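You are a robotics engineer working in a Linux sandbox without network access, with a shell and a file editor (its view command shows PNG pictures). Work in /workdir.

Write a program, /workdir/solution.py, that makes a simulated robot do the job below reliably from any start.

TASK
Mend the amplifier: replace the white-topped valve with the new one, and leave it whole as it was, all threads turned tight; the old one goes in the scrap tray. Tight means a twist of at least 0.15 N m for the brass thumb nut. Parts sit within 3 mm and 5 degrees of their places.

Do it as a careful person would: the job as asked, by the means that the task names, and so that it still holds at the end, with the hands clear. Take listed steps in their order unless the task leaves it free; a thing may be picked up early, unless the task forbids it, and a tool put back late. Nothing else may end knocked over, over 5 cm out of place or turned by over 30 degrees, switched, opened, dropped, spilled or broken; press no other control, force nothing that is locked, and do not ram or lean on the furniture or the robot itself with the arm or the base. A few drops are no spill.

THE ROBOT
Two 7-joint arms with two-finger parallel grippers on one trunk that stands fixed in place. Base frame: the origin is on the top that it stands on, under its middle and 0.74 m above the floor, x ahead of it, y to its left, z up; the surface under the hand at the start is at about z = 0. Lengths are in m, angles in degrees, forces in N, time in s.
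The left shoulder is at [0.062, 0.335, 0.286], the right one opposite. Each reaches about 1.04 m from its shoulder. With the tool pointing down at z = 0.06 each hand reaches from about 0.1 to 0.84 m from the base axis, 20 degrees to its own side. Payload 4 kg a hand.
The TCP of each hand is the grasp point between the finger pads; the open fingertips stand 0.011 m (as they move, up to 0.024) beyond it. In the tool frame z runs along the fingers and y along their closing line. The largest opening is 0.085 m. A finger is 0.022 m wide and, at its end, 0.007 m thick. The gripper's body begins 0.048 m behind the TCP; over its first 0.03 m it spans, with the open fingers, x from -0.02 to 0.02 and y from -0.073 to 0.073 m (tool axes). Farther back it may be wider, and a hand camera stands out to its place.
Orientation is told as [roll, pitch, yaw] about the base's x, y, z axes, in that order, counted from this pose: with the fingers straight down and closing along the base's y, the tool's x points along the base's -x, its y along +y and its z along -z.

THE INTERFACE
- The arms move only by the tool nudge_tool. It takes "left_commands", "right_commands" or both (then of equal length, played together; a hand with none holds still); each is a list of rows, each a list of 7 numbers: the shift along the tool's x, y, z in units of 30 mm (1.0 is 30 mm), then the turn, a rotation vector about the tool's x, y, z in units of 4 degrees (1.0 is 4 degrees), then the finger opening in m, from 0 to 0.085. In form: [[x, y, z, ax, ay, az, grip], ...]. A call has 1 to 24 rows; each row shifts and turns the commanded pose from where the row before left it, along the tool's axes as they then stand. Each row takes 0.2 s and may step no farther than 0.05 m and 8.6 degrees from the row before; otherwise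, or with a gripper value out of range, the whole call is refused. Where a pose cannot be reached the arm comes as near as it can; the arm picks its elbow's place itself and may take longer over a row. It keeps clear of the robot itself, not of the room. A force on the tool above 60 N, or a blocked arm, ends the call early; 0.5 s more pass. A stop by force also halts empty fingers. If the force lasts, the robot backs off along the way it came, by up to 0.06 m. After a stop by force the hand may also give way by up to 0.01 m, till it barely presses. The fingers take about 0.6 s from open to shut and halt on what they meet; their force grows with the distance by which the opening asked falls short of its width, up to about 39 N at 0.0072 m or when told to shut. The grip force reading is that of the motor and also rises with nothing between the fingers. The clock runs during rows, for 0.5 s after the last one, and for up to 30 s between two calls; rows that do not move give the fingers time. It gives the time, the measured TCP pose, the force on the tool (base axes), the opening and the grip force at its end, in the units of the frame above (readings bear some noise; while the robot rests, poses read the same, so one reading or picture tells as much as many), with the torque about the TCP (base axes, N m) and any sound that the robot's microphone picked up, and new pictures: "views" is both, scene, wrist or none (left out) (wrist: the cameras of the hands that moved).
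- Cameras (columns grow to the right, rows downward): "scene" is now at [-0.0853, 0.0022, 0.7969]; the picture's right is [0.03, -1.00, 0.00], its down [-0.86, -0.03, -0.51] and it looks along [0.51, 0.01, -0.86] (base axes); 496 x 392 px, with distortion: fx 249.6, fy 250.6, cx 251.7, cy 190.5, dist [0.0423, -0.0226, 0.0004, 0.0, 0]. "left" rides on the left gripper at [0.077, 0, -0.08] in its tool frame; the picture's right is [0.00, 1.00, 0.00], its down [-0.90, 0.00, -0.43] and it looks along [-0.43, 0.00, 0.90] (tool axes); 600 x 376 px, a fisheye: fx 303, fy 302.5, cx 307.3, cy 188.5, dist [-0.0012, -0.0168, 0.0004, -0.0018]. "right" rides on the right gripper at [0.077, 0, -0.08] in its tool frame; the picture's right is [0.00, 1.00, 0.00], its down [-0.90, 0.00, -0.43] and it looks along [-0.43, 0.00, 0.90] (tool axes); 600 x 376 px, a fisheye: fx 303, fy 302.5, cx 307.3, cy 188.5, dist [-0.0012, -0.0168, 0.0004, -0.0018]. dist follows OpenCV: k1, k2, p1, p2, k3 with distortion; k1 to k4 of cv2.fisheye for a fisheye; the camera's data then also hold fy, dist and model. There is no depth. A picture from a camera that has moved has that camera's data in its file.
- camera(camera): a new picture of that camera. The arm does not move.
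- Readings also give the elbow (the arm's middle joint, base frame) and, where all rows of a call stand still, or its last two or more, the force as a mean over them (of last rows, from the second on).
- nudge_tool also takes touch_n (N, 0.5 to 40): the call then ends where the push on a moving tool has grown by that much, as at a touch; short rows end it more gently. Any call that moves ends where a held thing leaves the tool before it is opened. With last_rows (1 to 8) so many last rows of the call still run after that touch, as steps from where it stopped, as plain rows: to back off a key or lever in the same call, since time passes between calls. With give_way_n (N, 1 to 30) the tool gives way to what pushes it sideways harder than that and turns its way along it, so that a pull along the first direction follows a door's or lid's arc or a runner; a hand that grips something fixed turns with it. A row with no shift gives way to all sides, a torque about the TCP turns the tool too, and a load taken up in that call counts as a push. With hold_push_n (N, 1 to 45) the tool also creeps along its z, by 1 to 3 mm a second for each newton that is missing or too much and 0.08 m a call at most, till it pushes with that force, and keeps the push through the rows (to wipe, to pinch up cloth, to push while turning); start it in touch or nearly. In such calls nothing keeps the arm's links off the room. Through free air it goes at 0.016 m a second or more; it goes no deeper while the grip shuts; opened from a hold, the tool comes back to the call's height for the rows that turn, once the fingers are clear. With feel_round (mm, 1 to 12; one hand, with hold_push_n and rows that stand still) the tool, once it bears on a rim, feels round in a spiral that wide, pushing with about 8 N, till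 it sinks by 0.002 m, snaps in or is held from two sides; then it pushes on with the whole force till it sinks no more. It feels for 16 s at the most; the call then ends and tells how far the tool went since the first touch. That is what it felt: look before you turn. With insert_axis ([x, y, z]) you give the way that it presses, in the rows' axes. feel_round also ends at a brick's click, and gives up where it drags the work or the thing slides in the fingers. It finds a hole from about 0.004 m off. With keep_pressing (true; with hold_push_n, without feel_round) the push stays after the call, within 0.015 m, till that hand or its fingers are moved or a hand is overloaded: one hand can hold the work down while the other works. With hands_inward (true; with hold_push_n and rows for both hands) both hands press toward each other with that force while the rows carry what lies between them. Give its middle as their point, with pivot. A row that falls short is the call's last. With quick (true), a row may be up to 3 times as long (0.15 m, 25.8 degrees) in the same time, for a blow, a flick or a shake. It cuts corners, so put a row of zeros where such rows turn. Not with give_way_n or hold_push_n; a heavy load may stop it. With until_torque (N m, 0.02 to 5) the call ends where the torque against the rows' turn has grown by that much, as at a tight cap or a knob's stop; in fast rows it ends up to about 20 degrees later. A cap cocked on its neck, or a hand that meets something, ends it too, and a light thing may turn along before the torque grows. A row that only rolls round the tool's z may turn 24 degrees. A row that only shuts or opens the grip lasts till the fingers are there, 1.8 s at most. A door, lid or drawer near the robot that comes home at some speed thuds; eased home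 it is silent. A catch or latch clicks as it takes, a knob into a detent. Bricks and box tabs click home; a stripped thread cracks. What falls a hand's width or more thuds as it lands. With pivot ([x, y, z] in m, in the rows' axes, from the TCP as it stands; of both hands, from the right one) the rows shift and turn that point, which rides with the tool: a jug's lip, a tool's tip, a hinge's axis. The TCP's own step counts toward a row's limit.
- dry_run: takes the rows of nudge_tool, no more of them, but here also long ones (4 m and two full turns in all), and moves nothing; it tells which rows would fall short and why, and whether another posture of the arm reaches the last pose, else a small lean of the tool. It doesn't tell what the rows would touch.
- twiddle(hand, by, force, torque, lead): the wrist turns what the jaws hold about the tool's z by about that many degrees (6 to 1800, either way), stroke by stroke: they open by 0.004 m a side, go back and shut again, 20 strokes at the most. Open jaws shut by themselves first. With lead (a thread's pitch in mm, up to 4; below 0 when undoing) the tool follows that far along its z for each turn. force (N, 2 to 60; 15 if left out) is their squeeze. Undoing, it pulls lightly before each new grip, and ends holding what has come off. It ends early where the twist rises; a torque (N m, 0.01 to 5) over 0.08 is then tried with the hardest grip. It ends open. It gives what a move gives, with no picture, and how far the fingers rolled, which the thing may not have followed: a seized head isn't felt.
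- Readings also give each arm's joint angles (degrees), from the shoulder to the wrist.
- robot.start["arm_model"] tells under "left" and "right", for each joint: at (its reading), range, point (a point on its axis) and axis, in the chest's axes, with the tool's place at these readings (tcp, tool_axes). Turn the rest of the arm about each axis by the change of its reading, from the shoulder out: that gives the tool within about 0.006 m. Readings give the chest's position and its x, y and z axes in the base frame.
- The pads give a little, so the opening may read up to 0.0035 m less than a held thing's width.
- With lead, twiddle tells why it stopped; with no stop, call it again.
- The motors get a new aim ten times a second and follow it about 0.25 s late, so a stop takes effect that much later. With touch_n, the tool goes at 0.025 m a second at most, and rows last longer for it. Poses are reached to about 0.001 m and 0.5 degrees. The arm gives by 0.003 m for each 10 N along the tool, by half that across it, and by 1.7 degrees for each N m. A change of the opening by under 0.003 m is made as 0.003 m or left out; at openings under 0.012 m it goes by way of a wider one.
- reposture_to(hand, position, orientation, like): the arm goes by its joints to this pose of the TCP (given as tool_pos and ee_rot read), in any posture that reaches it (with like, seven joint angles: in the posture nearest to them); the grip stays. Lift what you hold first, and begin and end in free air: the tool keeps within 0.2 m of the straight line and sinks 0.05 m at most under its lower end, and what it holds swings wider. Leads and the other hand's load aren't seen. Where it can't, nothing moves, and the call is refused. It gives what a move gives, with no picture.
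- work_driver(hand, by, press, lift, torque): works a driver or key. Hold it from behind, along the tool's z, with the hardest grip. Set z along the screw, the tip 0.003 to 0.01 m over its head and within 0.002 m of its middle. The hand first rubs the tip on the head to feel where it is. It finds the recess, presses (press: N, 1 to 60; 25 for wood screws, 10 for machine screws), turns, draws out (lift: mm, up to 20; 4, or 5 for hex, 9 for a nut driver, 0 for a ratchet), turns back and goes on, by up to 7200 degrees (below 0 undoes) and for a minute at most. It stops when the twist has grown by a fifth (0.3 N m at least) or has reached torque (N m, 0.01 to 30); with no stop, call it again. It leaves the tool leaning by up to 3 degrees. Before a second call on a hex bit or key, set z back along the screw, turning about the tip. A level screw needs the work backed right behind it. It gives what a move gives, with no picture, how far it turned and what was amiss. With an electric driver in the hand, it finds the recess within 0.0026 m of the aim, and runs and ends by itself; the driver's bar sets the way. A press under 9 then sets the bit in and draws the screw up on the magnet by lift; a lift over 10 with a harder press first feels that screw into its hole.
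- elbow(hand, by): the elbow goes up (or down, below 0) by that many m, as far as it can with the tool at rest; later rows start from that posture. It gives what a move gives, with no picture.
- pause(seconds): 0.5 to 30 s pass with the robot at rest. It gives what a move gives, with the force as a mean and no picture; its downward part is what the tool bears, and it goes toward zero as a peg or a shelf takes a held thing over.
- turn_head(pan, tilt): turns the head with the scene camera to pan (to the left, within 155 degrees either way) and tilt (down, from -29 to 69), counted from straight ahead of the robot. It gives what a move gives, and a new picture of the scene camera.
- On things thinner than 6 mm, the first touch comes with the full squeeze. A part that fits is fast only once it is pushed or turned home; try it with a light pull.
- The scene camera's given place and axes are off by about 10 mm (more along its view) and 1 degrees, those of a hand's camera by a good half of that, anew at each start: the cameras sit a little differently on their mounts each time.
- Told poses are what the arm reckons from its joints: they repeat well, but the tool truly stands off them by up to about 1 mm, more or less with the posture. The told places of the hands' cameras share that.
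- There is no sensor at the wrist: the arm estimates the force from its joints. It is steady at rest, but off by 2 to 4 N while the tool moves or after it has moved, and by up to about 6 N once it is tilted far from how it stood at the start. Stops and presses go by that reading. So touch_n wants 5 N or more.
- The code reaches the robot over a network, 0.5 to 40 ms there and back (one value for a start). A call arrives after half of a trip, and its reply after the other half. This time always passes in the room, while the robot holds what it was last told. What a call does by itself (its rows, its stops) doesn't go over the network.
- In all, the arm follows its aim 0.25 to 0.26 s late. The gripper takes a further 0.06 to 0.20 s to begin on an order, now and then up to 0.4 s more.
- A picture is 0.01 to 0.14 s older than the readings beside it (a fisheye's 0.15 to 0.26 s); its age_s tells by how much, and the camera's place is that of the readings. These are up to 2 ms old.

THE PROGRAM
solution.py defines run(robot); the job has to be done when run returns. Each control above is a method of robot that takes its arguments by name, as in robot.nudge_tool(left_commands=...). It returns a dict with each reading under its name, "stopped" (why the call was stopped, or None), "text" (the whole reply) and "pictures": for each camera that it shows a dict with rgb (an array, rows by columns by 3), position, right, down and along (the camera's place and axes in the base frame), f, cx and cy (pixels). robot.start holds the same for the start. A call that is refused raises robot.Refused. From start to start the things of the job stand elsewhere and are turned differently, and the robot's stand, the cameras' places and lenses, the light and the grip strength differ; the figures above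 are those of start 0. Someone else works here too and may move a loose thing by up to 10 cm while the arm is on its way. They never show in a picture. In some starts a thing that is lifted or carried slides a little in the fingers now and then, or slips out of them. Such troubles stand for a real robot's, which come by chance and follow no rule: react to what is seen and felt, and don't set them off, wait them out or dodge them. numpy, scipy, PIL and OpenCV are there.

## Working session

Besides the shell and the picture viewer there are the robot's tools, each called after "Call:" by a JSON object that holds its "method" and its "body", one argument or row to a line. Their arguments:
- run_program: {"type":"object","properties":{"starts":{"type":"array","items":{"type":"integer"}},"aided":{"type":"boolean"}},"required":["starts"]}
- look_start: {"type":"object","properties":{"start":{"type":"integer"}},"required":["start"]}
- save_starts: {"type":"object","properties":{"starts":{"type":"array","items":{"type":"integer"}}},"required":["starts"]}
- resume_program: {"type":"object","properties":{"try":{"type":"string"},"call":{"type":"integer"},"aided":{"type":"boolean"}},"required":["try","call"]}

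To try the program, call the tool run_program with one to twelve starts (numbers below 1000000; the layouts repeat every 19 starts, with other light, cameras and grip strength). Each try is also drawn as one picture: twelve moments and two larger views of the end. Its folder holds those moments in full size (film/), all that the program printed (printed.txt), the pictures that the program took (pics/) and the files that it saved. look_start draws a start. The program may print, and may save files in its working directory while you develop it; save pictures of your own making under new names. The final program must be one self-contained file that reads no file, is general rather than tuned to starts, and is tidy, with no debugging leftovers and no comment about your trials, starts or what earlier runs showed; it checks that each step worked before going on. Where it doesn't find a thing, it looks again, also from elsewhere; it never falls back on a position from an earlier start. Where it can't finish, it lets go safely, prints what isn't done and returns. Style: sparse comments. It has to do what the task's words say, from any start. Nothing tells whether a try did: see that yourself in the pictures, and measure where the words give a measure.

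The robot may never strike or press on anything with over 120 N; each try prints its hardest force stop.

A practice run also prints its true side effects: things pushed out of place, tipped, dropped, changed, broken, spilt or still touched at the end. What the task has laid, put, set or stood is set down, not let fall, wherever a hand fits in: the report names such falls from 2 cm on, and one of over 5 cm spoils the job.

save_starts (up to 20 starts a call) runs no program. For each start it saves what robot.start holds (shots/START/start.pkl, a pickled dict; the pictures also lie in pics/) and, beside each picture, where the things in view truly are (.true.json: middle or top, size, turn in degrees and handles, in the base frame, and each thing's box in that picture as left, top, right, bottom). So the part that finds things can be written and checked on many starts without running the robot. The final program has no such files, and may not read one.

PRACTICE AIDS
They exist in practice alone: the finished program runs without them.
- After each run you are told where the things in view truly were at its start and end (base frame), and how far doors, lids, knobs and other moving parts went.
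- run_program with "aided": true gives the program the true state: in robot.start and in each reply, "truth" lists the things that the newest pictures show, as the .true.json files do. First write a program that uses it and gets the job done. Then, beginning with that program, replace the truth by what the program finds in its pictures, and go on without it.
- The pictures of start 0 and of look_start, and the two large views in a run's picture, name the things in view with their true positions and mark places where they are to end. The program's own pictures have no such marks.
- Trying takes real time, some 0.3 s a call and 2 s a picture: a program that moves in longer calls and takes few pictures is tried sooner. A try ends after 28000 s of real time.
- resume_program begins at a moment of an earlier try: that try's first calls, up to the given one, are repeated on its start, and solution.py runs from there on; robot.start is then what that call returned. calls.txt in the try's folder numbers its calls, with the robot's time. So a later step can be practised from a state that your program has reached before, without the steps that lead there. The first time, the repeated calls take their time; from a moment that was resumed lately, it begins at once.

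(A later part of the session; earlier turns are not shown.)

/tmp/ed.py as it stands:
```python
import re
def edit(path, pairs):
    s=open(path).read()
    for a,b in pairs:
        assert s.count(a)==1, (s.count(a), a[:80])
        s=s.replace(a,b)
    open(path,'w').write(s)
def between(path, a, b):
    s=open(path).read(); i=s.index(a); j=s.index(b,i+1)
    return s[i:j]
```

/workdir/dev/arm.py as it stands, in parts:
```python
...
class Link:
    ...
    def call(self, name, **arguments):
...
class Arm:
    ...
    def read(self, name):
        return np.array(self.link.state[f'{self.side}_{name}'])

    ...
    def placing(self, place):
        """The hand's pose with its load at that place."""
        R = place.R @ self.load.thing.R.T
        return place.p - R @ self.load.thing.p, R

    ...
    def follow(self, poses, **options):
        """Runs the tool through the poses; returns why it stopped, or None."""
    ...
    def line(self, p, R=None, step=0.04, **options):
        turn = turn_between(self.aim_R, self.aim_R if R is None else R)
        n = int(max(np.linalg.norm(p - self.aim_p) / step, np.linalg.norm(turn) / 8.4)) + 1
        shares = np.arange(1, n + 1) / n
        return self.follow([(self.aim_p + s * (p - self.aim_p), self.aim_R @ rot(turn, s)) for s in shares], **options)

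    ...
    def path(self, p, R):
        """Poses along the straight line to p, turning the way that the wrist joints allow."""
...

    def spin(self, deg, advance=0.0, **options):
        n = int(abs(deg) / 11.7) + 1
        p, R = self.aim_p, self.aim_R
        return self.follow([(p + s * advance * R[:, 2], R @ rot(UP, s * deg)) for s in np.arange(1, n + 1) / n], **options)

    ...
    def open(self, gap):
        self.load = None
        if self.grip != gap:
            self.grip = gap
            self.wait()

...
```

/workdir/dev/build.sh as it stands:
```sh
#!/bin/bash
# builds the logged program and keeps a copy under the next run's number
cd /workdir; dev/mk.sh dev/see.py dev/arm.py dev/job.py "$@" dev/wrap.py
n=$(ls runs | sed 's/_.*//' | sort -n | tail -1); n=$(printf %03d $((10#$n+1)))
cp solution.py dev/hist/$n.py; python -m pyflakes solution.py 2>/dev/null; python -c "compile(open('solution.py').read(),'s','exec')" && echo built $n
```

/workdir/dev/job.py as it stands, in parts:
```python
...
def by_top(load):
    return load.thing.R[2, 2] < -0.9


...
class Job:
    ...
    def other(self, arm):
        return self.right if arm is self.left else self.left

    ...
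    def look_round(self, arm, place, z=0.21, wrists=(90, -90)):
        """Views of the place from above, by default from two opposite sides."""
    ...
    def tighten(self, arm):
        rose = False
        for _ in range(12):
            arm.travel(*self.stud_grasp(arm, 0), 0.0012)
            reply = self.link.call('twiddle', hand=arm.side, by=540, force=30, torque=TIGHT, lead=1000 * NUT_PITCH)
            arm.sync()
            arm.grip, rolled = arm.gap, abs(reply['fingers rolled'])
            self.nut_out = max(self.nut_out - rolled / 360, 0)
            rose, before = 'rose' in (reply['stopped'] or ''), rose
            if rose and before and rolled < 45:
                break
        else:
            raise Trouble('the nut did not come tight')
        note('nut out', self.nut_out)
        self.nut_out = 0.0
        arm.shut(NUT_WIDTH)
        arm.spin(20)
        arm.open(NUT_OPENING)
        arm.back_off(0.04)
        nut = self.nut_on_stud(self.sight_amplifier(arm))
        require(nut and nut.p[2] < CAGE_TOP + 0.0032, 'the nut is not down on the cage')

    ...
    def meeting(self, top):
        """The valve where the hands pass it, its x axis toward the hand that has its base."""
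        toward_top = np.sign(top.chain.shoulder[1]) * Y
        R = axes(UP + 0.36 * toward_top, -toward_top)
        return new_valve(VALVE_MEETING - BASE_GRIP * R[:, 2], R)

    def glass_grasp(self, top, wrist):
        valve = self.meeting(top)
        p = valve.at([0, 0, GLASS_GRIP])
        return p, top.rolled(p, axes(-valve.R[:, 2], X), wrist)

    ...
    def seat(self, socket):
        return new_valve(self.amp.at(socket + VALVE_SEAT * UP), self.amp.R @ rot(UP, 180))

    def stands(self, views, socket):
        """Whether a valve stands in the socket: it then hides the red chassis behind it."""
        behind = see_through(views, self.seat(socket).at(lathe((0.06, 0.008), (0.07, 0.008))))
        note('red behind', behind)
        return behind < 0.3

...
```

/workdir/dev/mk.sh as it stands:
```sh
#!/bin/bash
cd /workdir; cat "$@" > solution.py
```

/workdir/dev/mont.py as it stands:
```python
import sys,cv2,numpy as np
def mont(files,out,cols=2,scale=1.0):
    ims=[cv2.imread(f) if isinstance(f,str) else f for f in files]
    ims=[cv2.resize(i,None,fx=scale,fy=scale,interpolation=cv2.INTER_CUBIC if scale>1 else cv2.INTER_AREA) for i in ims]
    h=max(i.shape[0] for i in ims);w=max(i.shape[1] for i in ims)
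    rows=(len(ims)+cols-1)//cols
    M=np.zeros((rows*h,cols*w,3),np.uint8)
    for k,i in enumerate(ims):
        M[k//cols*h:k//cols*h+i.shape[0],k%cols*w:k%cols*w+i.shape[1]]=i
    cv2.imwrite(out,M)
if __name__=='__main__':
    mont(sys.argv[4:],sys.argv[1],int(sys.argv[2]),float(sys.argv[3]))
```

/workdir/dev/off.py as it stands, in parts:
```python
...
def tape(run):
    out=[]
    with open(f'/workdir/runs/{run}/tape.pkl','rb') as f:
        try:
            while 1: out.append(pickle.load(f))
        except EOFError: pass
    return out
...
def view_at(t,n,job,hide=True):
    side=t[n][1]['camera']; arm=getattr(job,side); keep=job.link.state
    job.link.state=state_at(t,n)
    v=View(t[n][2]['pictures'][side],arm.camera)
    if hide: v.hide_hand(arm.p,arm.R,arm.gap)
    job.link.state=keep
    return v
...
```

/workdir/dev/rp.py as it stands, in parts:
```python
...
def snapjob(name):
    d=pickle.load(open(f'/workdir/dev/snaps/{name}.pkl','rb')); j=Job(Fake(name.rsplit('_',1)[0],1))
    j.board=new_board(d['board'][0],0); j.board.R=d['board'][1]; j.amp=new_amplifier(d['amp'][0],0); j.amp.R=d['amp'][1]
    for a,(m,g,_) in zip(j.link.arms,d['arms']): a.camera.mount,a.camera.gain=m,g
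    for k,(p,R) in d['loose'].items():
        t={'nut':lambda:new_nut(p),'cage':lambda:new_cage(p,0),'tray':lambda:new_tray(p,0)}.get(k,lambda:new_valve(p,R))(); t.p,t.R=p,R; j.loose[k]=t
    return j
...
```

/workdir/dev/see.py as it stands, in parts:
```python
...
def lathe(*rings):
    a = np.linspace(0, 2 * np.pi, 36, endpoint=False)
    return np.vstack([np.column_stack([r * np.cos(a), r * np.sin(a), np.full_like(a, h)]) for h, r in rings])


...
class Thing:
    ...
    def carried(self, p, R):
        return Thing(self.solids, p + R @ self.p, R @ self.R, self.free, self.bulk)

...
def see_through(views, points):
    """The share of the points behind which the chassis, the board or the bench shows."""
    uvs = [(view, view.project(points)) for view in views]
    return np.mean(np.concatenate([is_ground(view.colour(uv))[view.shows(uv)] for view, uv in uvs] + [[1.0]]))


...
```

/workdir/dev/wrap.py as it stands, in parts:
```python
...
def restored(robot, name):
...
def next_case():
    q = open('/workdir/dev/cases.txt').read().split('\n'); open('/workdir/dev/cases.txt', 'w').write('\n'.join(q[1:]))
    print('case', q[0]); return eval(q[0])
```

```bash
cd /workdir && sed -n '/^# -.* the things/,/^KEY_STRIPE/p' dev/see.py | head -40; grep -n "VALVE_SEAT\b.*=" dev/see.py | head -3; grep -h "red behind" runs/0{26,52,75}_*/log.txt | sort | uniq -c | sort -k4 | tail -12; ls runs/078_start124/pics; python - <<'EOF'
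import cv2,glob,numpy as np
ims=[]
for r in ('078_start124','080_start127','081_start127'):
    f=[x for x in sorted(glob.glob(f'/workdir/runs/{r}/pics/*.png'))]
    print(f[-3:])
    ims.append(cv2.resize(cv2.imread([x for x in f if 'scene' in x][-1])[100:300,130:380],(600,480),interpolation=cv2.INTER_CUBIC))
cv2.imwrite('/workdir/v/a.png',np.hstack(ims))
EOF
```

```text
# ---------------------------------------------------------------- the things of the job

BOARD_TOP, CHASSIS_TOP, CAGE_TOP, STUD_TOP, TRAY_FLOOR, TRAY_RIM = 0.009, 0.065, 0.145, 0.159, 0.013, 0.033
NUT_WIDTH, NUT_HEIGHT, NUT_PITCH, NUT_TURNS = 0.0252, 0.013, 0.0008, 6.0
CAGE_WIDTH, CAGE_LENGTH, CAGE_HEIGHT, SLOT_PITCH = 0.05, 0.118, 0.08, 0.0072
CAGE_HALF = np.array([CAGE_WIDTH, CAGE_LENGTH, CAGE_HEIGHT]) / 2
BASE_WIDTH, GLASS_WIDTH, VALVE_LENGTH, VALVE_SEAT, SOCKET_SPACING = 0.032, 0.0287, 0.083, 0.055, 0.068
VALVE_MIDDLE = 0.04

BOARD = Solid(box((-0.13, 0.13), (-0.28, 0.28), (0, BOARD_TOP)), is_board, is_wood, 0.012)
CHASSIS = Solid(box((-0.0415, 0.1096), (-0.116, 0.116), (0.02, CHASSIS_TOP)), is_red, is_board, 0.006)
PANEL = Solid(box((-0.0415, -0.02), (-0.105, 0.105), (0.056,)), is_red, is_wood, 0.008)
NUT = Solid(lathe((NUT_HEIGHT, 0.0124)), is_brass, is_anything, 0.002, 30)
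NUT_FACE = Solid(NUT.vertices, is_brass_or_white, is_anything, 0.002, 8, brass_tone)
NUT_BODY = Solid(lathe((0, 0.0124), (NUT_HEIGHT, 0.0124)), is_brass_or_white, lambda c: 1 - is_brass(c), 0.002, 8, brass_tone)
CAGE = Solid(box((-1, 1), (-1, 1), (0, 2)) * CAGE_HALF, is_grey, lambda c: 1 - is_grey(c), 0.003, 10)
LID = Solid(CAGE.vertices[1::2], is_grey, is_anything, 0.003, 10)
TRAY = Solid(box((-0.0435, 0.0435), (-0.061, 0.061), (TRAY_RIM,)), is_anything, is_ground, 0.004, 25)
DOME = [(0.0687 + 0.0143 * np.sin(a), 0.0143 * np.cos(a)) for a in np.linspace(0, 1.5, 6)]
BASE = Solid(lathe((0.014, 0.016), (0.034, 0.016)), is_dark, is_ground, 0.0015, 7, shadeless_tone)
PINS = Solid(lathe((0.003, 0.0098), (0.014, 0.0098)), is_part, is_ground, 0.002, 7, shadeless_tone)
GLASS = Solid(lathe((0.034, 0.0143), *DOME), lambda c: 1 - is_board(c), is_ground, 0.002, 7, shadeless_tone)
RAISED_BASE = Solid(BASE.vertices, lambda c: 1 - is_lit(c), is_lit, 0.001, 20)
SPIGOT = Solid(lathe((0, 0.003), (0.002, 0.004), (0.014, 0.004)), lambda c: 1 - is_lit(c), is_lit, 0.001, 20)
KEY_STRIPE, SOCKET_MARK = np.linspace((0.018, 0.016), (0.031, 0.016), 8), np.linspace((0.014, 0.0172), (0.014, 0.0205), 8)
405:BASE_WIDTH, GLASS_WIDTH, VALVE_LENGTH, VALVE_SEAT, SOCKET_SPACING = 0.032, 0.0287, 0.083, 0.055, 0.068
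      1 red behind 0.006907181904233735
      1 red behind 0.006913783221409239
      1 red behind 0.00696212546578769
      1 red behind 0.006981614129296664
      1 red behind 0.007195127421411975
      1 red behind 0.007373625245587579
      1 red behind 0.007443689066788246
      1 red behind 0.007578523405667009
      1 red behind 0.009204400407856908
      1 red behind 0.013710451948231664
      1 red behind 0.016110083152507913
      1 red behind 0.018953031095965155
203_left.json
203_left.png
204_scene.json
204_scene.png
['/workdir/runs/078_start124/pics/203_left.png', '/workdir/runs/078_start124/pics/204_scene.png']
['/workdir/runs/080_start127/pics/268_right.png', '/workdir/runs/080_start127/pics/269_scene.png']
['/workdir/runs/081_start127/pics/268_right.png', '/workdir/runs/081_start127/pics/269_scene.png']
```

View /workdir/v/a.png

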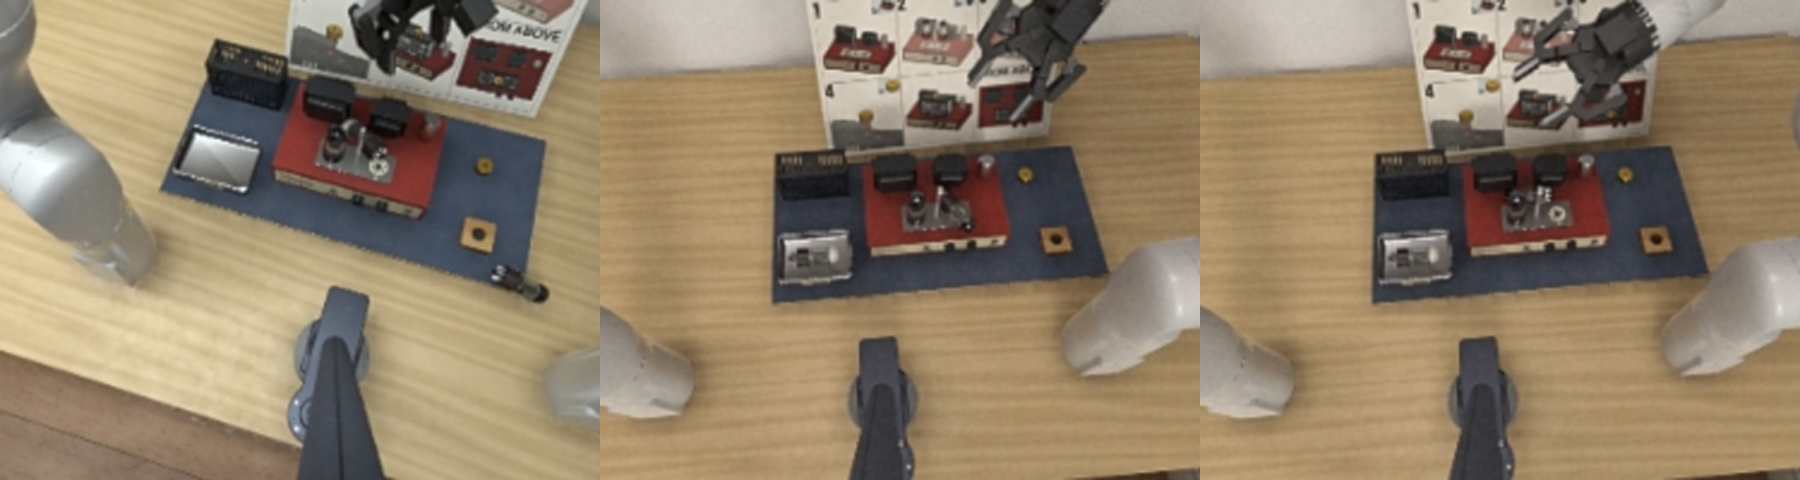

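```bash
cd /workdir && cat > dev/e21.py <<'EOF'

def experiment(robot):
    snap, offset, yaw = next_case()
    job = restored(robot, snap); arm = job.holder
    if by_top(arm.load):
        arm.line(np.r_[arm.aim_p[:2], 0.26])
        poses = arm.path(*job.glass_grasp(arm, 135))
    else:
        arm.line(np.r_[arm.aim_p[:2], 0.24])
        poses = arm.path(*arm.placing(job.meeting(job.other(arm))))
    poses = [(p + offset[1] * X * (i + 1) / len(poses), R) for i, (p, R) in enumerate(poses)]
    k = int(offset[0] * len(poses))
    arm.follow(poses[:k])
    print('held at', (arm.carried.middle - job.amp.p).round(3))
    at = arm.carried.middle
    arm.open(0.06)
    r = job.link.call('pause', seconds=4)
    arm.line(np.r_[arm.aim_p[:2], 0.28])
    r = job.link.call('camera', camera='scene')
    for t in r['truth']:
        if 'valve' in t['name'] and 'amp' not in t['name']: print(t['name'], (np.array(t['centre']) - job.amp.p).round(3), t['yaw'], t['tilt'])
    job.look_round(arm, job.amp.p, 0.21, (135, 90, 45, -45, -90, -135))
EOF
dev/build.sh dev/e21.py; cat > dev/cases.txt <<'EOF'
('075_start127_224', (0.5, 0), 0)
('075_start127_224', (0.75, 0), 0)
('075_start127_224', (0.4, 0), 0)
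('075_start127_224', (0.62, -0.05), 0)
('075_start127_224', (0.85, 0), 0)
('075_start124_164', (0.6, 0), 0)
('075_start124_164', (0.3, 0), 0)
('075_start124_164', (1.0, 0), 0)
EOF
```

```text
built 083
```

Call:
{"method": "resume_program", "body": {
  "try": "075_start127",
  "call": 224,
  "aided": true
}}

```text
start 127: the program ran to its end; ended at 453 s after 25 calls; force stops 0; side effects: none; picture: runs/083_start127/film.png
truly, at the start (base frame, m): black valve cage middle [0.271, -0.11, 0.105], turned -90.0 degrees; valve middle [0.271, -0.076, 0.097], turned -90.0 degrees; valve middle [0.292, -0.354, 0.025], turned -151.0 degrees; brass thumb nut middle [0.271, -0.11, 0.152], turned -90.0 degrees; white-topped valve middle [0.271, -0.144, 0.097], turned -90.0 degrees; scrap tray top [0.235, 0.095, 0.013], turned -90.0 degrees; valve amplifier middle [0.299, -0.11, 0.084], turned -90.0 degrees; amplifier leaflet middle [0.546, -0.141, 0.133], turned -88.0 degrees
truly, at the end (base frame, m): black valve cage middle [0.379, 0.091, 0.049], turned -90.0 degrees; valve middle [0.271, -0.076, 0.097], turned -90.0 degrees; valve middle [0.279, -0.126, 0.084], turned 104.0 degrees; brass thumb nut middle [0.363, -0.287, 0.016], turned -6.0 degrees; white-topped valve middle [0.234, 0.096, 0.028], turned 16.0 degrees; scrap tray top [0.235, 0.095, 0.013], turned -90.0 degrees; valve amplifier middle [0.299, -0.11, 0.084], turned -90.0 degrees; blue parts board middle [0.295, -0.11, 0.013], turned -90.0 degrees; scrap tray middle [0.235, 0.095, 0.021], turned -90.0 degrees; amplifier leaflet middle [0.546, -0.141, 0.133], turned -88.0 degrees; pickup leaflet middle [0.58, 0.52, 0.853], turned -90.0 degrees
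case ('075_start127_224', (0.5, 0), 0)
held at [ 0.031 -0.059  0.247]
black valve cage [0.108 0.201 0.049] -90.0 0
valve [-0.     0.034  0.097] -90.0 0
valve [ 0.008 -0.016  0.084] 104.0 92
white-topped valve [-0.037  0.206  0.028] 16.0 93
```

Call:
{"method": "resume_program", "body": {
  "try": "075_start127",
  "call": 224,
  "aided": true
}}

```text
start 127: the program ran to its end; ended at 451 s after 24 calls; force stops 0; side effects: none; picture: runs/084_start127/film.png
truly, at the start (base frame, m): black valve cage middle [0.271, -0.11, 0.105], turned -90.0 degrees; valve middle [0.271, -0.076, 0.097], turned -90.0 degrees; valve middle [0.292, -0.354, 0.025], turned -151.0 degrees; brass thumb nut middle [0.271, -0.11, 0.152], turned -90.0 degrees; white-topped valve middle [0.271, -0.144, 0.097], turned -90.0 degrees; scrap tray top [0.235, 0.095, 0.013], turned -90.0 degrees; valve amplifier middle [0.299, -0.11, 0.084], turned -90.0 degrees; amplifier leaflet middle [0.546, -0.141, 0.133], turned -88.0 degrees
truly, at the end (base frame, m): black valve cage middle [0.379, 0.091, 0.049], turned -90.0 degrees; valve middle [0.271, -0.076, 0.097], turned -90.0 degrees; valve middle [0.304, -0.088, 0.08], turned 179.0 degrees; brass thumb nut middle [0.363, -0.287, 0.016], turned -6.0 degrees; white-topped valve middle [0.234, 0.096, 0.028], turned 16.0 degrees; scrap tray top [0.235, 0.095, 0.013], turned -90.0 degrees; valve amplifier middle [0.299, -0.11, 0.084], turned -90.0 degrees; blue parts board middle [0.295, -0.11, 0.013], turned -90.0 degrees; scrap tray middle [0.235, 0.095, 0.021], turned -90.0 degrees; amplifier leaflet middle [0.546, -0.141, 0.133], turned -88.0 degrees; pickup leaflet middle [0.58, 0.52, 0.853], turned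 -90.0 degrees
case ('075_start127_224', (0.75, 0), 0)
held at [0.042 0.021 0.257]
black valve cage [0.108 0.201 0.049] -90.0 0
valve [-0.     0.034  0.097] -90.0 0
valve [0.033 0.022 0.08 ] 179.0 92
white-topped valve [-0.037  0.206  0.028] 16.0 93
```

Call:
{"method": "resume_program", "body": {
  "try": "075_start127",
  "call": 224,
  "aided": true
}}

```text
start 127: the program ran to its end; ended at 452 s after 25 calls; force stops 0; side effects: none; picture: runs/085_start127/film.png
truly, at the start (base frame, m): black valve cage middle [0.271, -0.11, 0.105], turned -90.0 degrees; valve middle [0.271, -0.076, 0.097], turned -90.0 degrees; valve middle [0.292, -0.354, 0.025], turned -151.0 degrees; brass thumb nut middle [0.271, -0.11, 0.152], turned -90.0 degrees; white-topped valve middle [0.271, -0.144, 0.097], turned -90.0 degrees; scrap tray top [0.235, 0.095, 0.013], turned -90.0 degrees; valve amplifier middle [0.299, -0.11, 0.084], turned -90.0 degrees; amplifier leaflet middle [0.546, -0.141, 0.133], turned -88.0 degrees
truly, at the end (base frame, m): black valve cage middle [0.379, 0.091, 0.049], turned -90.0 degrees; valve middle [0.271, -0.076, 0.097], turned -90.0 degrees; valve middle [0.286, -0.177, 0.08], turned 84.0 degrees; brass thumb nut middle [0.363, -0.287, 0.016], turned -6.0 degrees; white-topped valve middle [0.234, 0.096, 0.028], turned 16.0 degrees; scrap tray top [0.235, 0.095, 0.013], turned -90.0 degrees; valve amplifier middle [0.299, -0.11, 0.084], turned -90.0 degrees; blue parts board middle [0.295, -0.11, 0.013], turned -90.0 degrees; scrap tray middle [0.235, 0.095, 0.021], turned -90.0 degrees; amplifier leaflet middle [0.546, -0.141, 0.133], turned -88.0 degrees; pickup leaflet middle [0.58, 0.52, 0.853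], turned -90.0 degrees
case ('075_start127_224', (0.4, 0), 0)
held at [ 0.028 -0.1    0.241]
black valve cage [0.108 0.201 0.049] -90.0 0
valve [-0.     0.034  0.097] -90.0 0
valve [ 0.015 -0.067  0.08 ] 84.0 92
white-topped valve [-0.037  0.206  0.028] 16.0 93
```

Call:
{"method": "resume_program", "body": {
  "try": "075_start127",
  "call": 224,
  "aided": true
}}

```text
start 127: the program ran to its end; ended at 453 s after 25 calls; force stops 0; side effects: none; picture: runs/086_start127/film.png
truly, at the start (base frame, m): black valve cage middle [0.271, -0.11, 0.105], turned -90.0 degrees; valve middle [0.271, -0.076, 0.097], turned -90.0 degrees; valve middle [0.292, -0.354, 0.025], turned -151.0 degrees; brass thumb nut middle [0.271, -0.11, 0.152], turned -90.0 degrees; white-topped valve middle [0.271, -0.144, 0.097], turned -90.0 degrees; scrap tray top [0.235, 0.095, 0.013], turned -90.0 degrees; valve amplifier middle [0.299, -0.11, 0.084], turned -90.0 degrees; amplifier leaflet middle [0.546, -0.141, 0.133], turned -88.0 degrees
truly, at the end (base frame, m): black valve cage middle [0.379, 0.091, 0.049], turned -90.0 degrees; valve middle [0.271, -0.076, 0.097], turned -90.0 degrees; valve middle [0.303, -0.083, 0.08], turned -179.0 degrees; brass thumb nut middle [0.363, -0.287, 0.016], turned -6.0 degrees; white-topped valve middle [0.234, 0.096, 0.028], turned 16.0 degrees; scrap tray top [0.235, 0.095, 0.013], turned -90.0 degrees; valve amplifier middle [0.299, -0.11, 0.084], turned -90.0 degrees; blue parts board middle [0.295, -0.11, 0.013], turned -90.0 degrees; scrap tray middle [0.235, 0.095, 0.021], turned -90.0 degrees; amplifier leaflet middle [0.546, -0.141, 0.133], turned -88.0 degrees; pickup leaflet middle [0.58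, 0.52, 0.853], turned -90.0 degrees
case ('075_start127_224', (0.62, -0.05), 0)
held at [ 0.006 -0.019  0.253]
black valve cage [0.108 0.201 0.049] -90.0 0
valve [-0.     0.034  0.097] -90.0 0
valve [0.032 0.027 0.08 ] -179.0 92
white-topped valve [-0.037  0.206  0.028] 16.0 93
```

Call:
{"method": "resume_program", "body": {
  "try": "075_start127",
  "call": 224,
  "aided": true
}}

```text
start 127: the program ran to its end; ended at 451 s after 24 calls; force stops 0; side effects: none; picture: runs/087_start127/film.png
truly, at the start (base frame, m): black valve cage middle [0.271, -0.11, 0.105], turned -90.0 degrees; valve middle [0.271, -0.076, 0.097], turned -90.0 degrees; valve middle [0.292, -0.354, 0.025], turned -151.0 degrees; brass thumb nut middle [0.271, -0.11, 0.152], turned -90.0 degrees; white-topped valve middle [0.271, -0.144, 0.097], turned -90.0 degrees; scrap tray top [0.235, 0.095, 0.013], turned -90.0 degrees; valve amplifier middle [0.299, -0.11, 0.084], turned -90.0 degrees; amplifier leaflet middle [0.546, -0.141, 0.133], turned -88.0 degrees
truly, at the end (base frame, m): black valve cage middle [0.379, 0.091, 0.049], turned -90.0 degrees; valve middle [0.271, -0.076, 0.097], turned -90.0 degrees; valve middle [0.22, 0.065, 0.051], turned 117.0 degrees; brass thumb nut middle [0.363, -0.287, 0.016], turned -6.0 degrees; white-topped valve middle [0.238, 0.104, 0.028], turned 20.0 degrees; scrap tray top [0.235, 0.095, 0.013], turned -90.0 degrees; valve amplifier middle [0.299, -0.11, 0.084], turned -90.0 degrees; blue parts board middle [0.295, -0.11, 0.013], turned -90.0 degrees; scrap tray middle [0.235, 0.095, 0.021], turned -90.0 degrees; amplifier leaflet middle [0.546, -0.141, 0.133], turned -88.0 degrees; pickup leaflet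 middle [0.58, 0.52, 0.853], turned -90.0 degrees
case ('075_start127_224', (0.85, 0), 0)
held at [0.048 0.06  0.261]
black valve cage [0.108 0.201 0.049] -90.0 0
valve [-0.     0.034  0.097] -90.0 0
valve [-0.051  0.175  0.051] 117.0 77
white-topped valve [-0.033  0.214  0.028] 20.0 93
```

Call:
{"method": "resume_program", "body": {
  "try": "075_start124",
  "call": 164,
  "aided": true
}}

```text
start 124: the program ran to its end; ended at 355 s after 24 calls; force stops 0; side effects: amp valve worn was dropped, not set down; picture: runs/088_start124/film.png
truly, at the start (base frame, m): black valve cage middle [0.271, 0.04, 0.105], turned -90.0 degrees; valve middle [0.271, 0.074, 0.097], turned -90.0 degrees; valve middle [0.173, -0.228, 0.024], turned 177.0 degrees; brass thumb nut middle [0.271, 0.04, 0.152], turned -90.0 degrees; white-topped valve middle [0.271, 0.006, 0.097], turned -90.0 degrees; scrap tray top [0.235, 0.245, 0.013], turned -90.0 degrees; amplifier leaflet middle [0.549, 0.0, 0.133], turned -87.0 degrees; valve amplifier middle [0.299, 0.04, 0.084], turned -90.0 degrees; blue parts board middle [0.295, 0.04, 0.013], turned -90.0 degrees; scrap tray middle [0.235, 0.245, 0.021], turned -90.0 degrees
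truly, at the end (base frame, m): black valve cage middle [0.377, 0.241, 0.049], turned -90.0 degrees; valve middle [0.271, 0.074, 0.097], turned -90.0 degrees; valve middle [0.173, -0.228, 0.024], turned 177.0 degrees; brass thumb nut middle [0.345, -0.151, 0.016], turned -13.0 degrees; white-topped valve middle [0.303, 0.035, 0.082], turned 145.0 degrees; scrap tray top [0.235, 0.245, 0.013], turned -90.0 degrees; valve amplifier middle [0.299, 0.04, 0.084], turned -90.0 degrees; blue parts board middle [0.295, 0.04, 0.013], turned -90.0 degrees; scrap tray middle [0.235, 0.245, 0.021], turned -90.0 degrees; amplifier leaflet middle [0.549, 0.0, 0.133], turned -87.0 degrees
case ('075_start124_164', (0.6, 0), 0)
held at [ 0.032 -0.035  0.251]
black valve cage [0.106 0.2   0.049] -90.0 0
valve [0.    0.033 0.097] -90.0 0
valve [-0.098 -0.269  0.024] 177.0 95
white-topped valve [ 0.032 -0.006  0.082] 145.0 96
```

Call:
{"method": "resume_program", "body": {
  "try": "075_start124",
  "call": 164,
  "aided": true
}}

```text
start 124: the program ran to its end; ended at 354 s after 24 calls; force stops 0; side effects: amp valve worn was dropped, not set down; picture: runs/089_start124/film.png
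truly, at the start (base frame, m): black valve cage middle [0.271, 0.04, 0.105], turned -90.0 degrees; valve middle [0.271, 0.074, 0.097], turned -90.0 degrees; valve middle [0.173, -0.228, 0.024], turned 177.0 degrees; brass thumb nut middle [0.271, 0.04, 0.152], turned -90.0 degrees; white-topped valve middle [0.271, 0.006, 0.097], turned -90.0 degrees; scrap tray top [0.235, 0.245, 0.013], turned -90.0 degrees; amplifier leaflet middle [0.549, 0.0, 0.133], turned -87.0 degrees; valve amplifier middle [0.299, 0.04, 0.084], turned -90.0 degrees; blue parts board middle [0.295, 0.04, 0.013], turned -90.0 degrees; scrap tray middle [0.235, 0.245, 0.021], turned -90.0 degrees
truly, at the end (base frame, m): black valve cage middle [0.377, 0.241, 0.049], turned -90.0 degrees; valve middle [0.271, 0.074, 0.097], turned -90.0 degrees; valve middle [0.173, -0.228, 0.024], turned 177.0 degrees; brass thumb nut middle [0.345, -0.151, 0.016], turned -13.0 degrees; white-topped valve middle [0.303, 0.034, 0.082], turned -12.0 degrees; scrap tray top [0.235, 0.245, 0.013], turned -90.0 degrees; valve amplifier middle [0.299, 0.04, 0.084], turned -90.0 degrees; blue parts board middle [0.295, 0.04, 0.013], turned -90.0 degrees; scrap tray middle [0.235, 0.245, 0.021], turned -90.0 degrees; amplifier leaflet middle [0.549, 0.0, 0.133], turned -87.0 degrees
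case ('075_start124_164', (0.3, 0), 0)
held at [ 0.015 -0.034  0.242]
black valve cage [0.106 0.2   0.049] -90.0 0
valve [0.    0.033 0.097] -90.0 0
valve [-0.098 -0.269  0.024] 177.0 95
white-topped valve [ 0.032 -0.007  0.082] -12.0 96
```

Call:
{"method": "resume_program", "body": {
  "try": "075_start124",
  "call": 164,
  "aided": true
}}

```text
start 124: the program ran to its end; ended at 355 s after 24 calls; force stops 0; side effects: amp valve worn was dropped, not set down; picture: runs/090_start124/film.png
truly, at the start (base frame, m): black valve cage middle [0.271, 0.04, 0.105], turned -90.0 degrees; valve middle [0.271, 0.074, 0.097], turned -90.0 degrees; valve middle [0.173, -0.228, 0.024], turned 177.0 degrees; brass thumb nut middle [0.271, 0.04, 0.152], turned -90.0 degrees; white-topped valve middle [0.271, 0.006, 0.097], turned -90.0 degrees; scrap tray top [0.235, 0.245, 0.013], turned -90.0 degrees; amplifier leaflet middle [0.549, 0.0, 0.133], turned -87.0 degrees; valve amplifier middle [0.299, 0.04, 0.084], turned -90.0 degrees; blue parts board middle [0.295, 0.04, 0.013], turned -90.0 degrees; scrap tray middle [0.235, 0.245, 0.021], turned -90.0 degrees
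truly, at the end (base frame, m): black valve cage middle [0.377, 0.241, 0.049], turned -90.0 degrees; valve middle [0.271, 0.074, 0.097], turned -90.0 degrees; valve middle [0.173, -0.228, 0.024], turned 177.0 degrees; brass thumb nut middle [0.345, -0.151, 0.016], turned -13.0 degrees; white-topped valve middle [0.135, -0.066, 0.015], turned -171.0 degrees; scrap tray top [0.235, 0.245, 0.013], turned -90.0 degrees; valve amplifier middle [0.299, 0.04, 0.084], turned -90.0 degrees; blue parts board middle [0.295, 0.04, 0.013], turned -90.0 degrees; scrap tray middle [0.235, 0.245, 0.021], turned -90.0 degrees; amplifier leaflet middle [0.549, 0.0, 0.133], turned -87.0 degrees
case ('075_start124_164', (1.0, 0), 0)
held at [ 0.059 -0.036  0.266]
black valve cage [0.106 0.2   0.049] -90.0 0
valve [0.    0.033 0.097] -90.0 0
valve [-0.098 -0.269  0.024] 177.0 95
white-topped valve [-0.136 -0.107  0.015] -171.0 93
```

```bash
cd /workdir && python - <<'EOF'
import cv2,glob,numpy as np
rows=[]
for r in ('083_start127','084_start127','085_start127','088_start124'):
    f=[x for x in sorted(glob.glob(f'/workdir/runs/{r}/pics/*.png')) if 'scene' not in x][-6:]
    rows.append(np.hstack([cv2.resize(cv2.imread(x)[20:220,175:435],(468,360),interpolation=cv2.INTER_CUBIC) for x in (f[0],f[1],f[3],f[4])]))
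cv2.imwrite('/workdir/v/a.png',np.vstack(rows))
EOF
```

```text
(no output)
```

View /workdir/v/a.png

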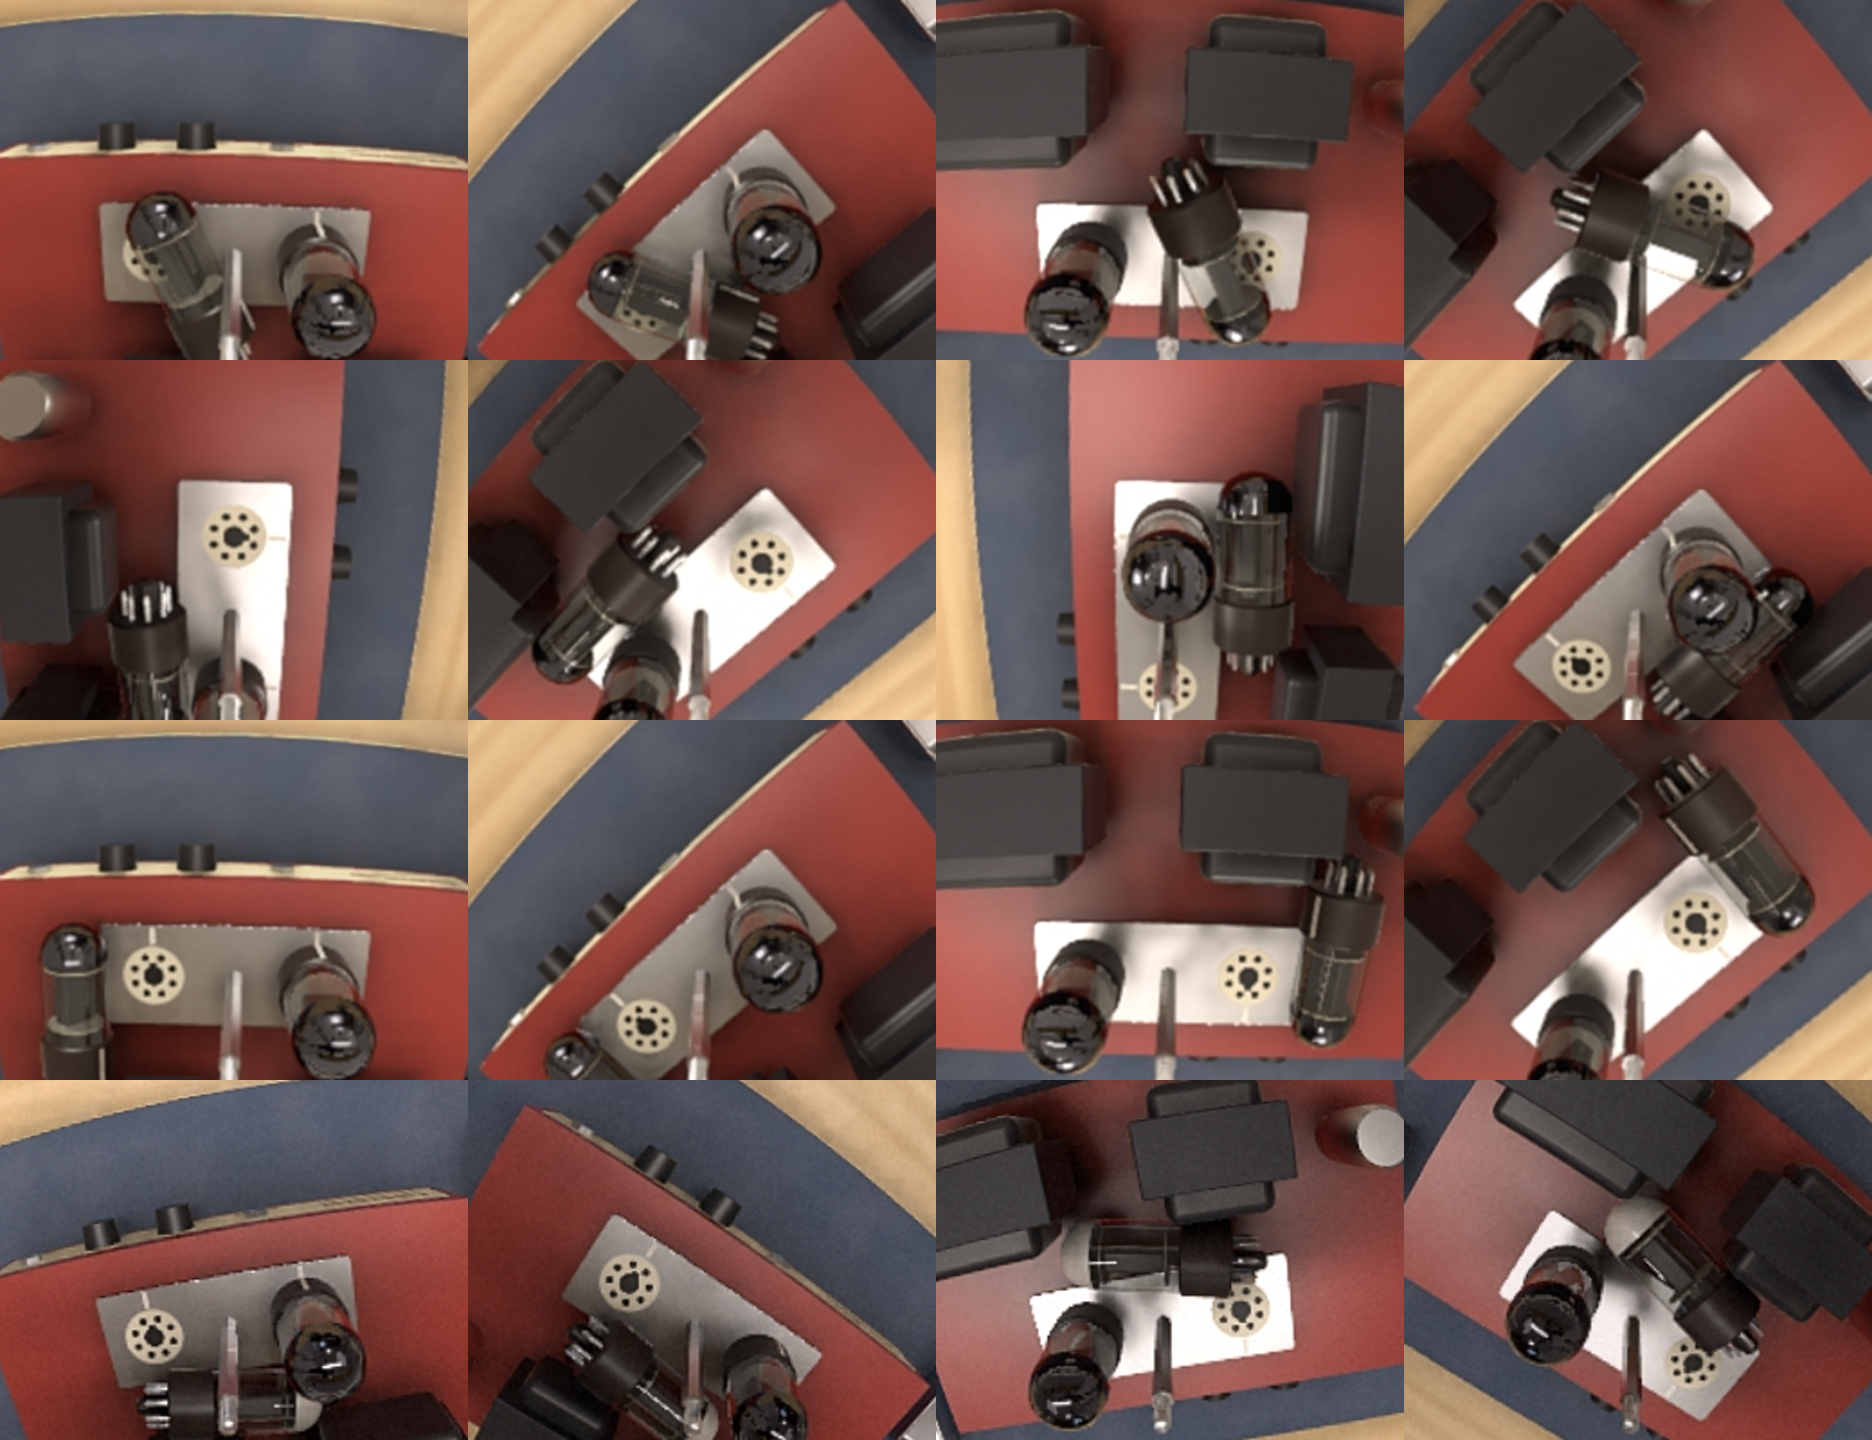

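```bash
cd /workdir && cat dev/off.py; cat > dev/t51.py <<'EOF'
exec(open('/workdir/dev/rp.py').read())
for run,snap in [(f'08{i}_start127','075_start127_224') for i in range(3,8)]+[(r+'_start124','075_start124_164') for r in ('088','089','090')]:
    j=snapjob(snap); t=tape(run)
    ns=[n for n in range(1,len(t)) if t[n][0]=='camera' and t[n][1]['camera']!='scene']
    vs=[view_at(t,n,j) for n in ns]
    pts=j.seat(-0.034*Y).at(lathe((0.06, 0.008), (0.07, 0.008)))
    print(run,[round(float(see_through([v],pts)),2) for v in vs], round(see_through([vs[1],vs[4]],pts),2))
EOF
python dev/t51.py
```

```text
import sys,pickle,cv2,numpy as np
sys.path.insert(0,'/workdir/dev')
from mont import mont
np.set_printoptions(precision=4,suppress=True,linewidth=200)
note=print
for _f in ('see','arm','job'): exec(compile(open(f'/workdir/dev/{_f}.py').read(),_f+'.py','exec'))
def tape(run):
    out=[]
    with open(f'/workdir/runs/{run}/tape.pkl','rb') as f:
        try:
            while 1: out.append(pickle.load(f))
        except EOFError: pass
    return out
class End(BaseException): pass
class Fake:
    class Refused(Exception): pass
    def __init__(s,run,upto=10**9):
        s.t=tape(run); s.start=s.t[0]; s.n=0; s.upto=upto
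    def __getattr__(s,name):
        def call(**kw):
            s.n+=1
            if s.n>=len(s.t) or s.n>s.upto: raise End
            if s.t[s.n][0]!=name: print('mismatch',s.n,name,s.t[s.n][0]); raise End
            return s.t[s.n][2]
        return call
def state_at(t,n):
    st=dict(t[0])
    for c in t[1:n+1]: st.update(c[2])
    return st
def view_at(t,n,job,hide=True):
    side=t[n][1]['camera']; arm=getattr(job,side); keep=job.link.state
    job.link.state=state_at(t,n)
    v=View(t[n][2]['pictures'][side],arm.camera)
    if hide: v.hide_hand(arm.p,arm.R,arm.gap)
    job.link.state=keep
    return v
def draw(view,things,k=3,crop=None,reach=2.5,mask=True,gamma=0.7):
    im=np.clip(view.raw*view.camera.gain,0,255); im=(255*(im/255)**gamma).astype(np.uint8)[...,::-1].copy()
    if mask: im[view.open==0]=im[view.open==0]//2+np.uint8([0,0,60])
    im=cv2.resize(im,None,fx=k,fy=k,interpolation=cv2.INTER_CUBIC)
    P=lambda q:tuple(int(x) for x in np.round((q+0.5)*k-0.5))
    for t in things:
        for s in t.solids:
            for q in view.project(t.at(s.outline((view.t-t.p)@t.R)[0])): cv2.circle(im,P(q),1,(0,0,255),-1)
            for q in edges(view,t,s,reach)[1]: cv2.circle(im,P(q),1,(0,255,0),-1)
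    if crop is not None:
        c,r=crop; x,y=P(view.project(np.array(c))); r*=k
        im=cv2.copyMakeBorder(im,r,r,r,r,0)[max(y,0):max(y,0)+2*r,max(x,0):max(x,0)+2*r]
    return im
083_start127 [0.55, 0.77, 0.91, 0.37, 0.11, 0.1] 0.43
084_start127 [0.04, 0.3, 0.57, 0.9, 0.77, 0.56] 0.53
085_start127 [0.47, 0.12, 0.03, 0.56, 0.3, 0.03] 0.21
086_start127 [0.55, 0.78, 0.9, 0.58, 0.31, 0.04] 0.54
087_start127 [0.03, 0.3, 0.57, 0.9, 0.78, 0.55] 0.53
088_start124 [0.33, 0.12, 0.03, 0.47, 0.68, 0.85] 0.4
089_start124 [0.33, 0.1, 0.04, 0.47, 0.69, 0.85] 0.4
090_start124 [0.58, 0.47, 0.04, 0.48, 0.7, 0.85] 0.58
```

```bash
cd /workdir && python - <<'EOF'
exec(open('/tmp/ed.py').read())
edit('dev/job.py',[("return behind < 0.3","return behind < 0.08"),("        arm.spin(20)\n","        arm.spin(20, step=2)\n")])
edit('dev/arm.py',[("def spin(self, deg, advance=0.0, **options):\n        n = int(abs(deg) / 11.7) + 1","def spin(self, deg, advance=0.0, step=11.7, **options):\n        n = int(abs(deg) / step) + 1")])
EOF
dev/build.sh
```

```text
built 091
```

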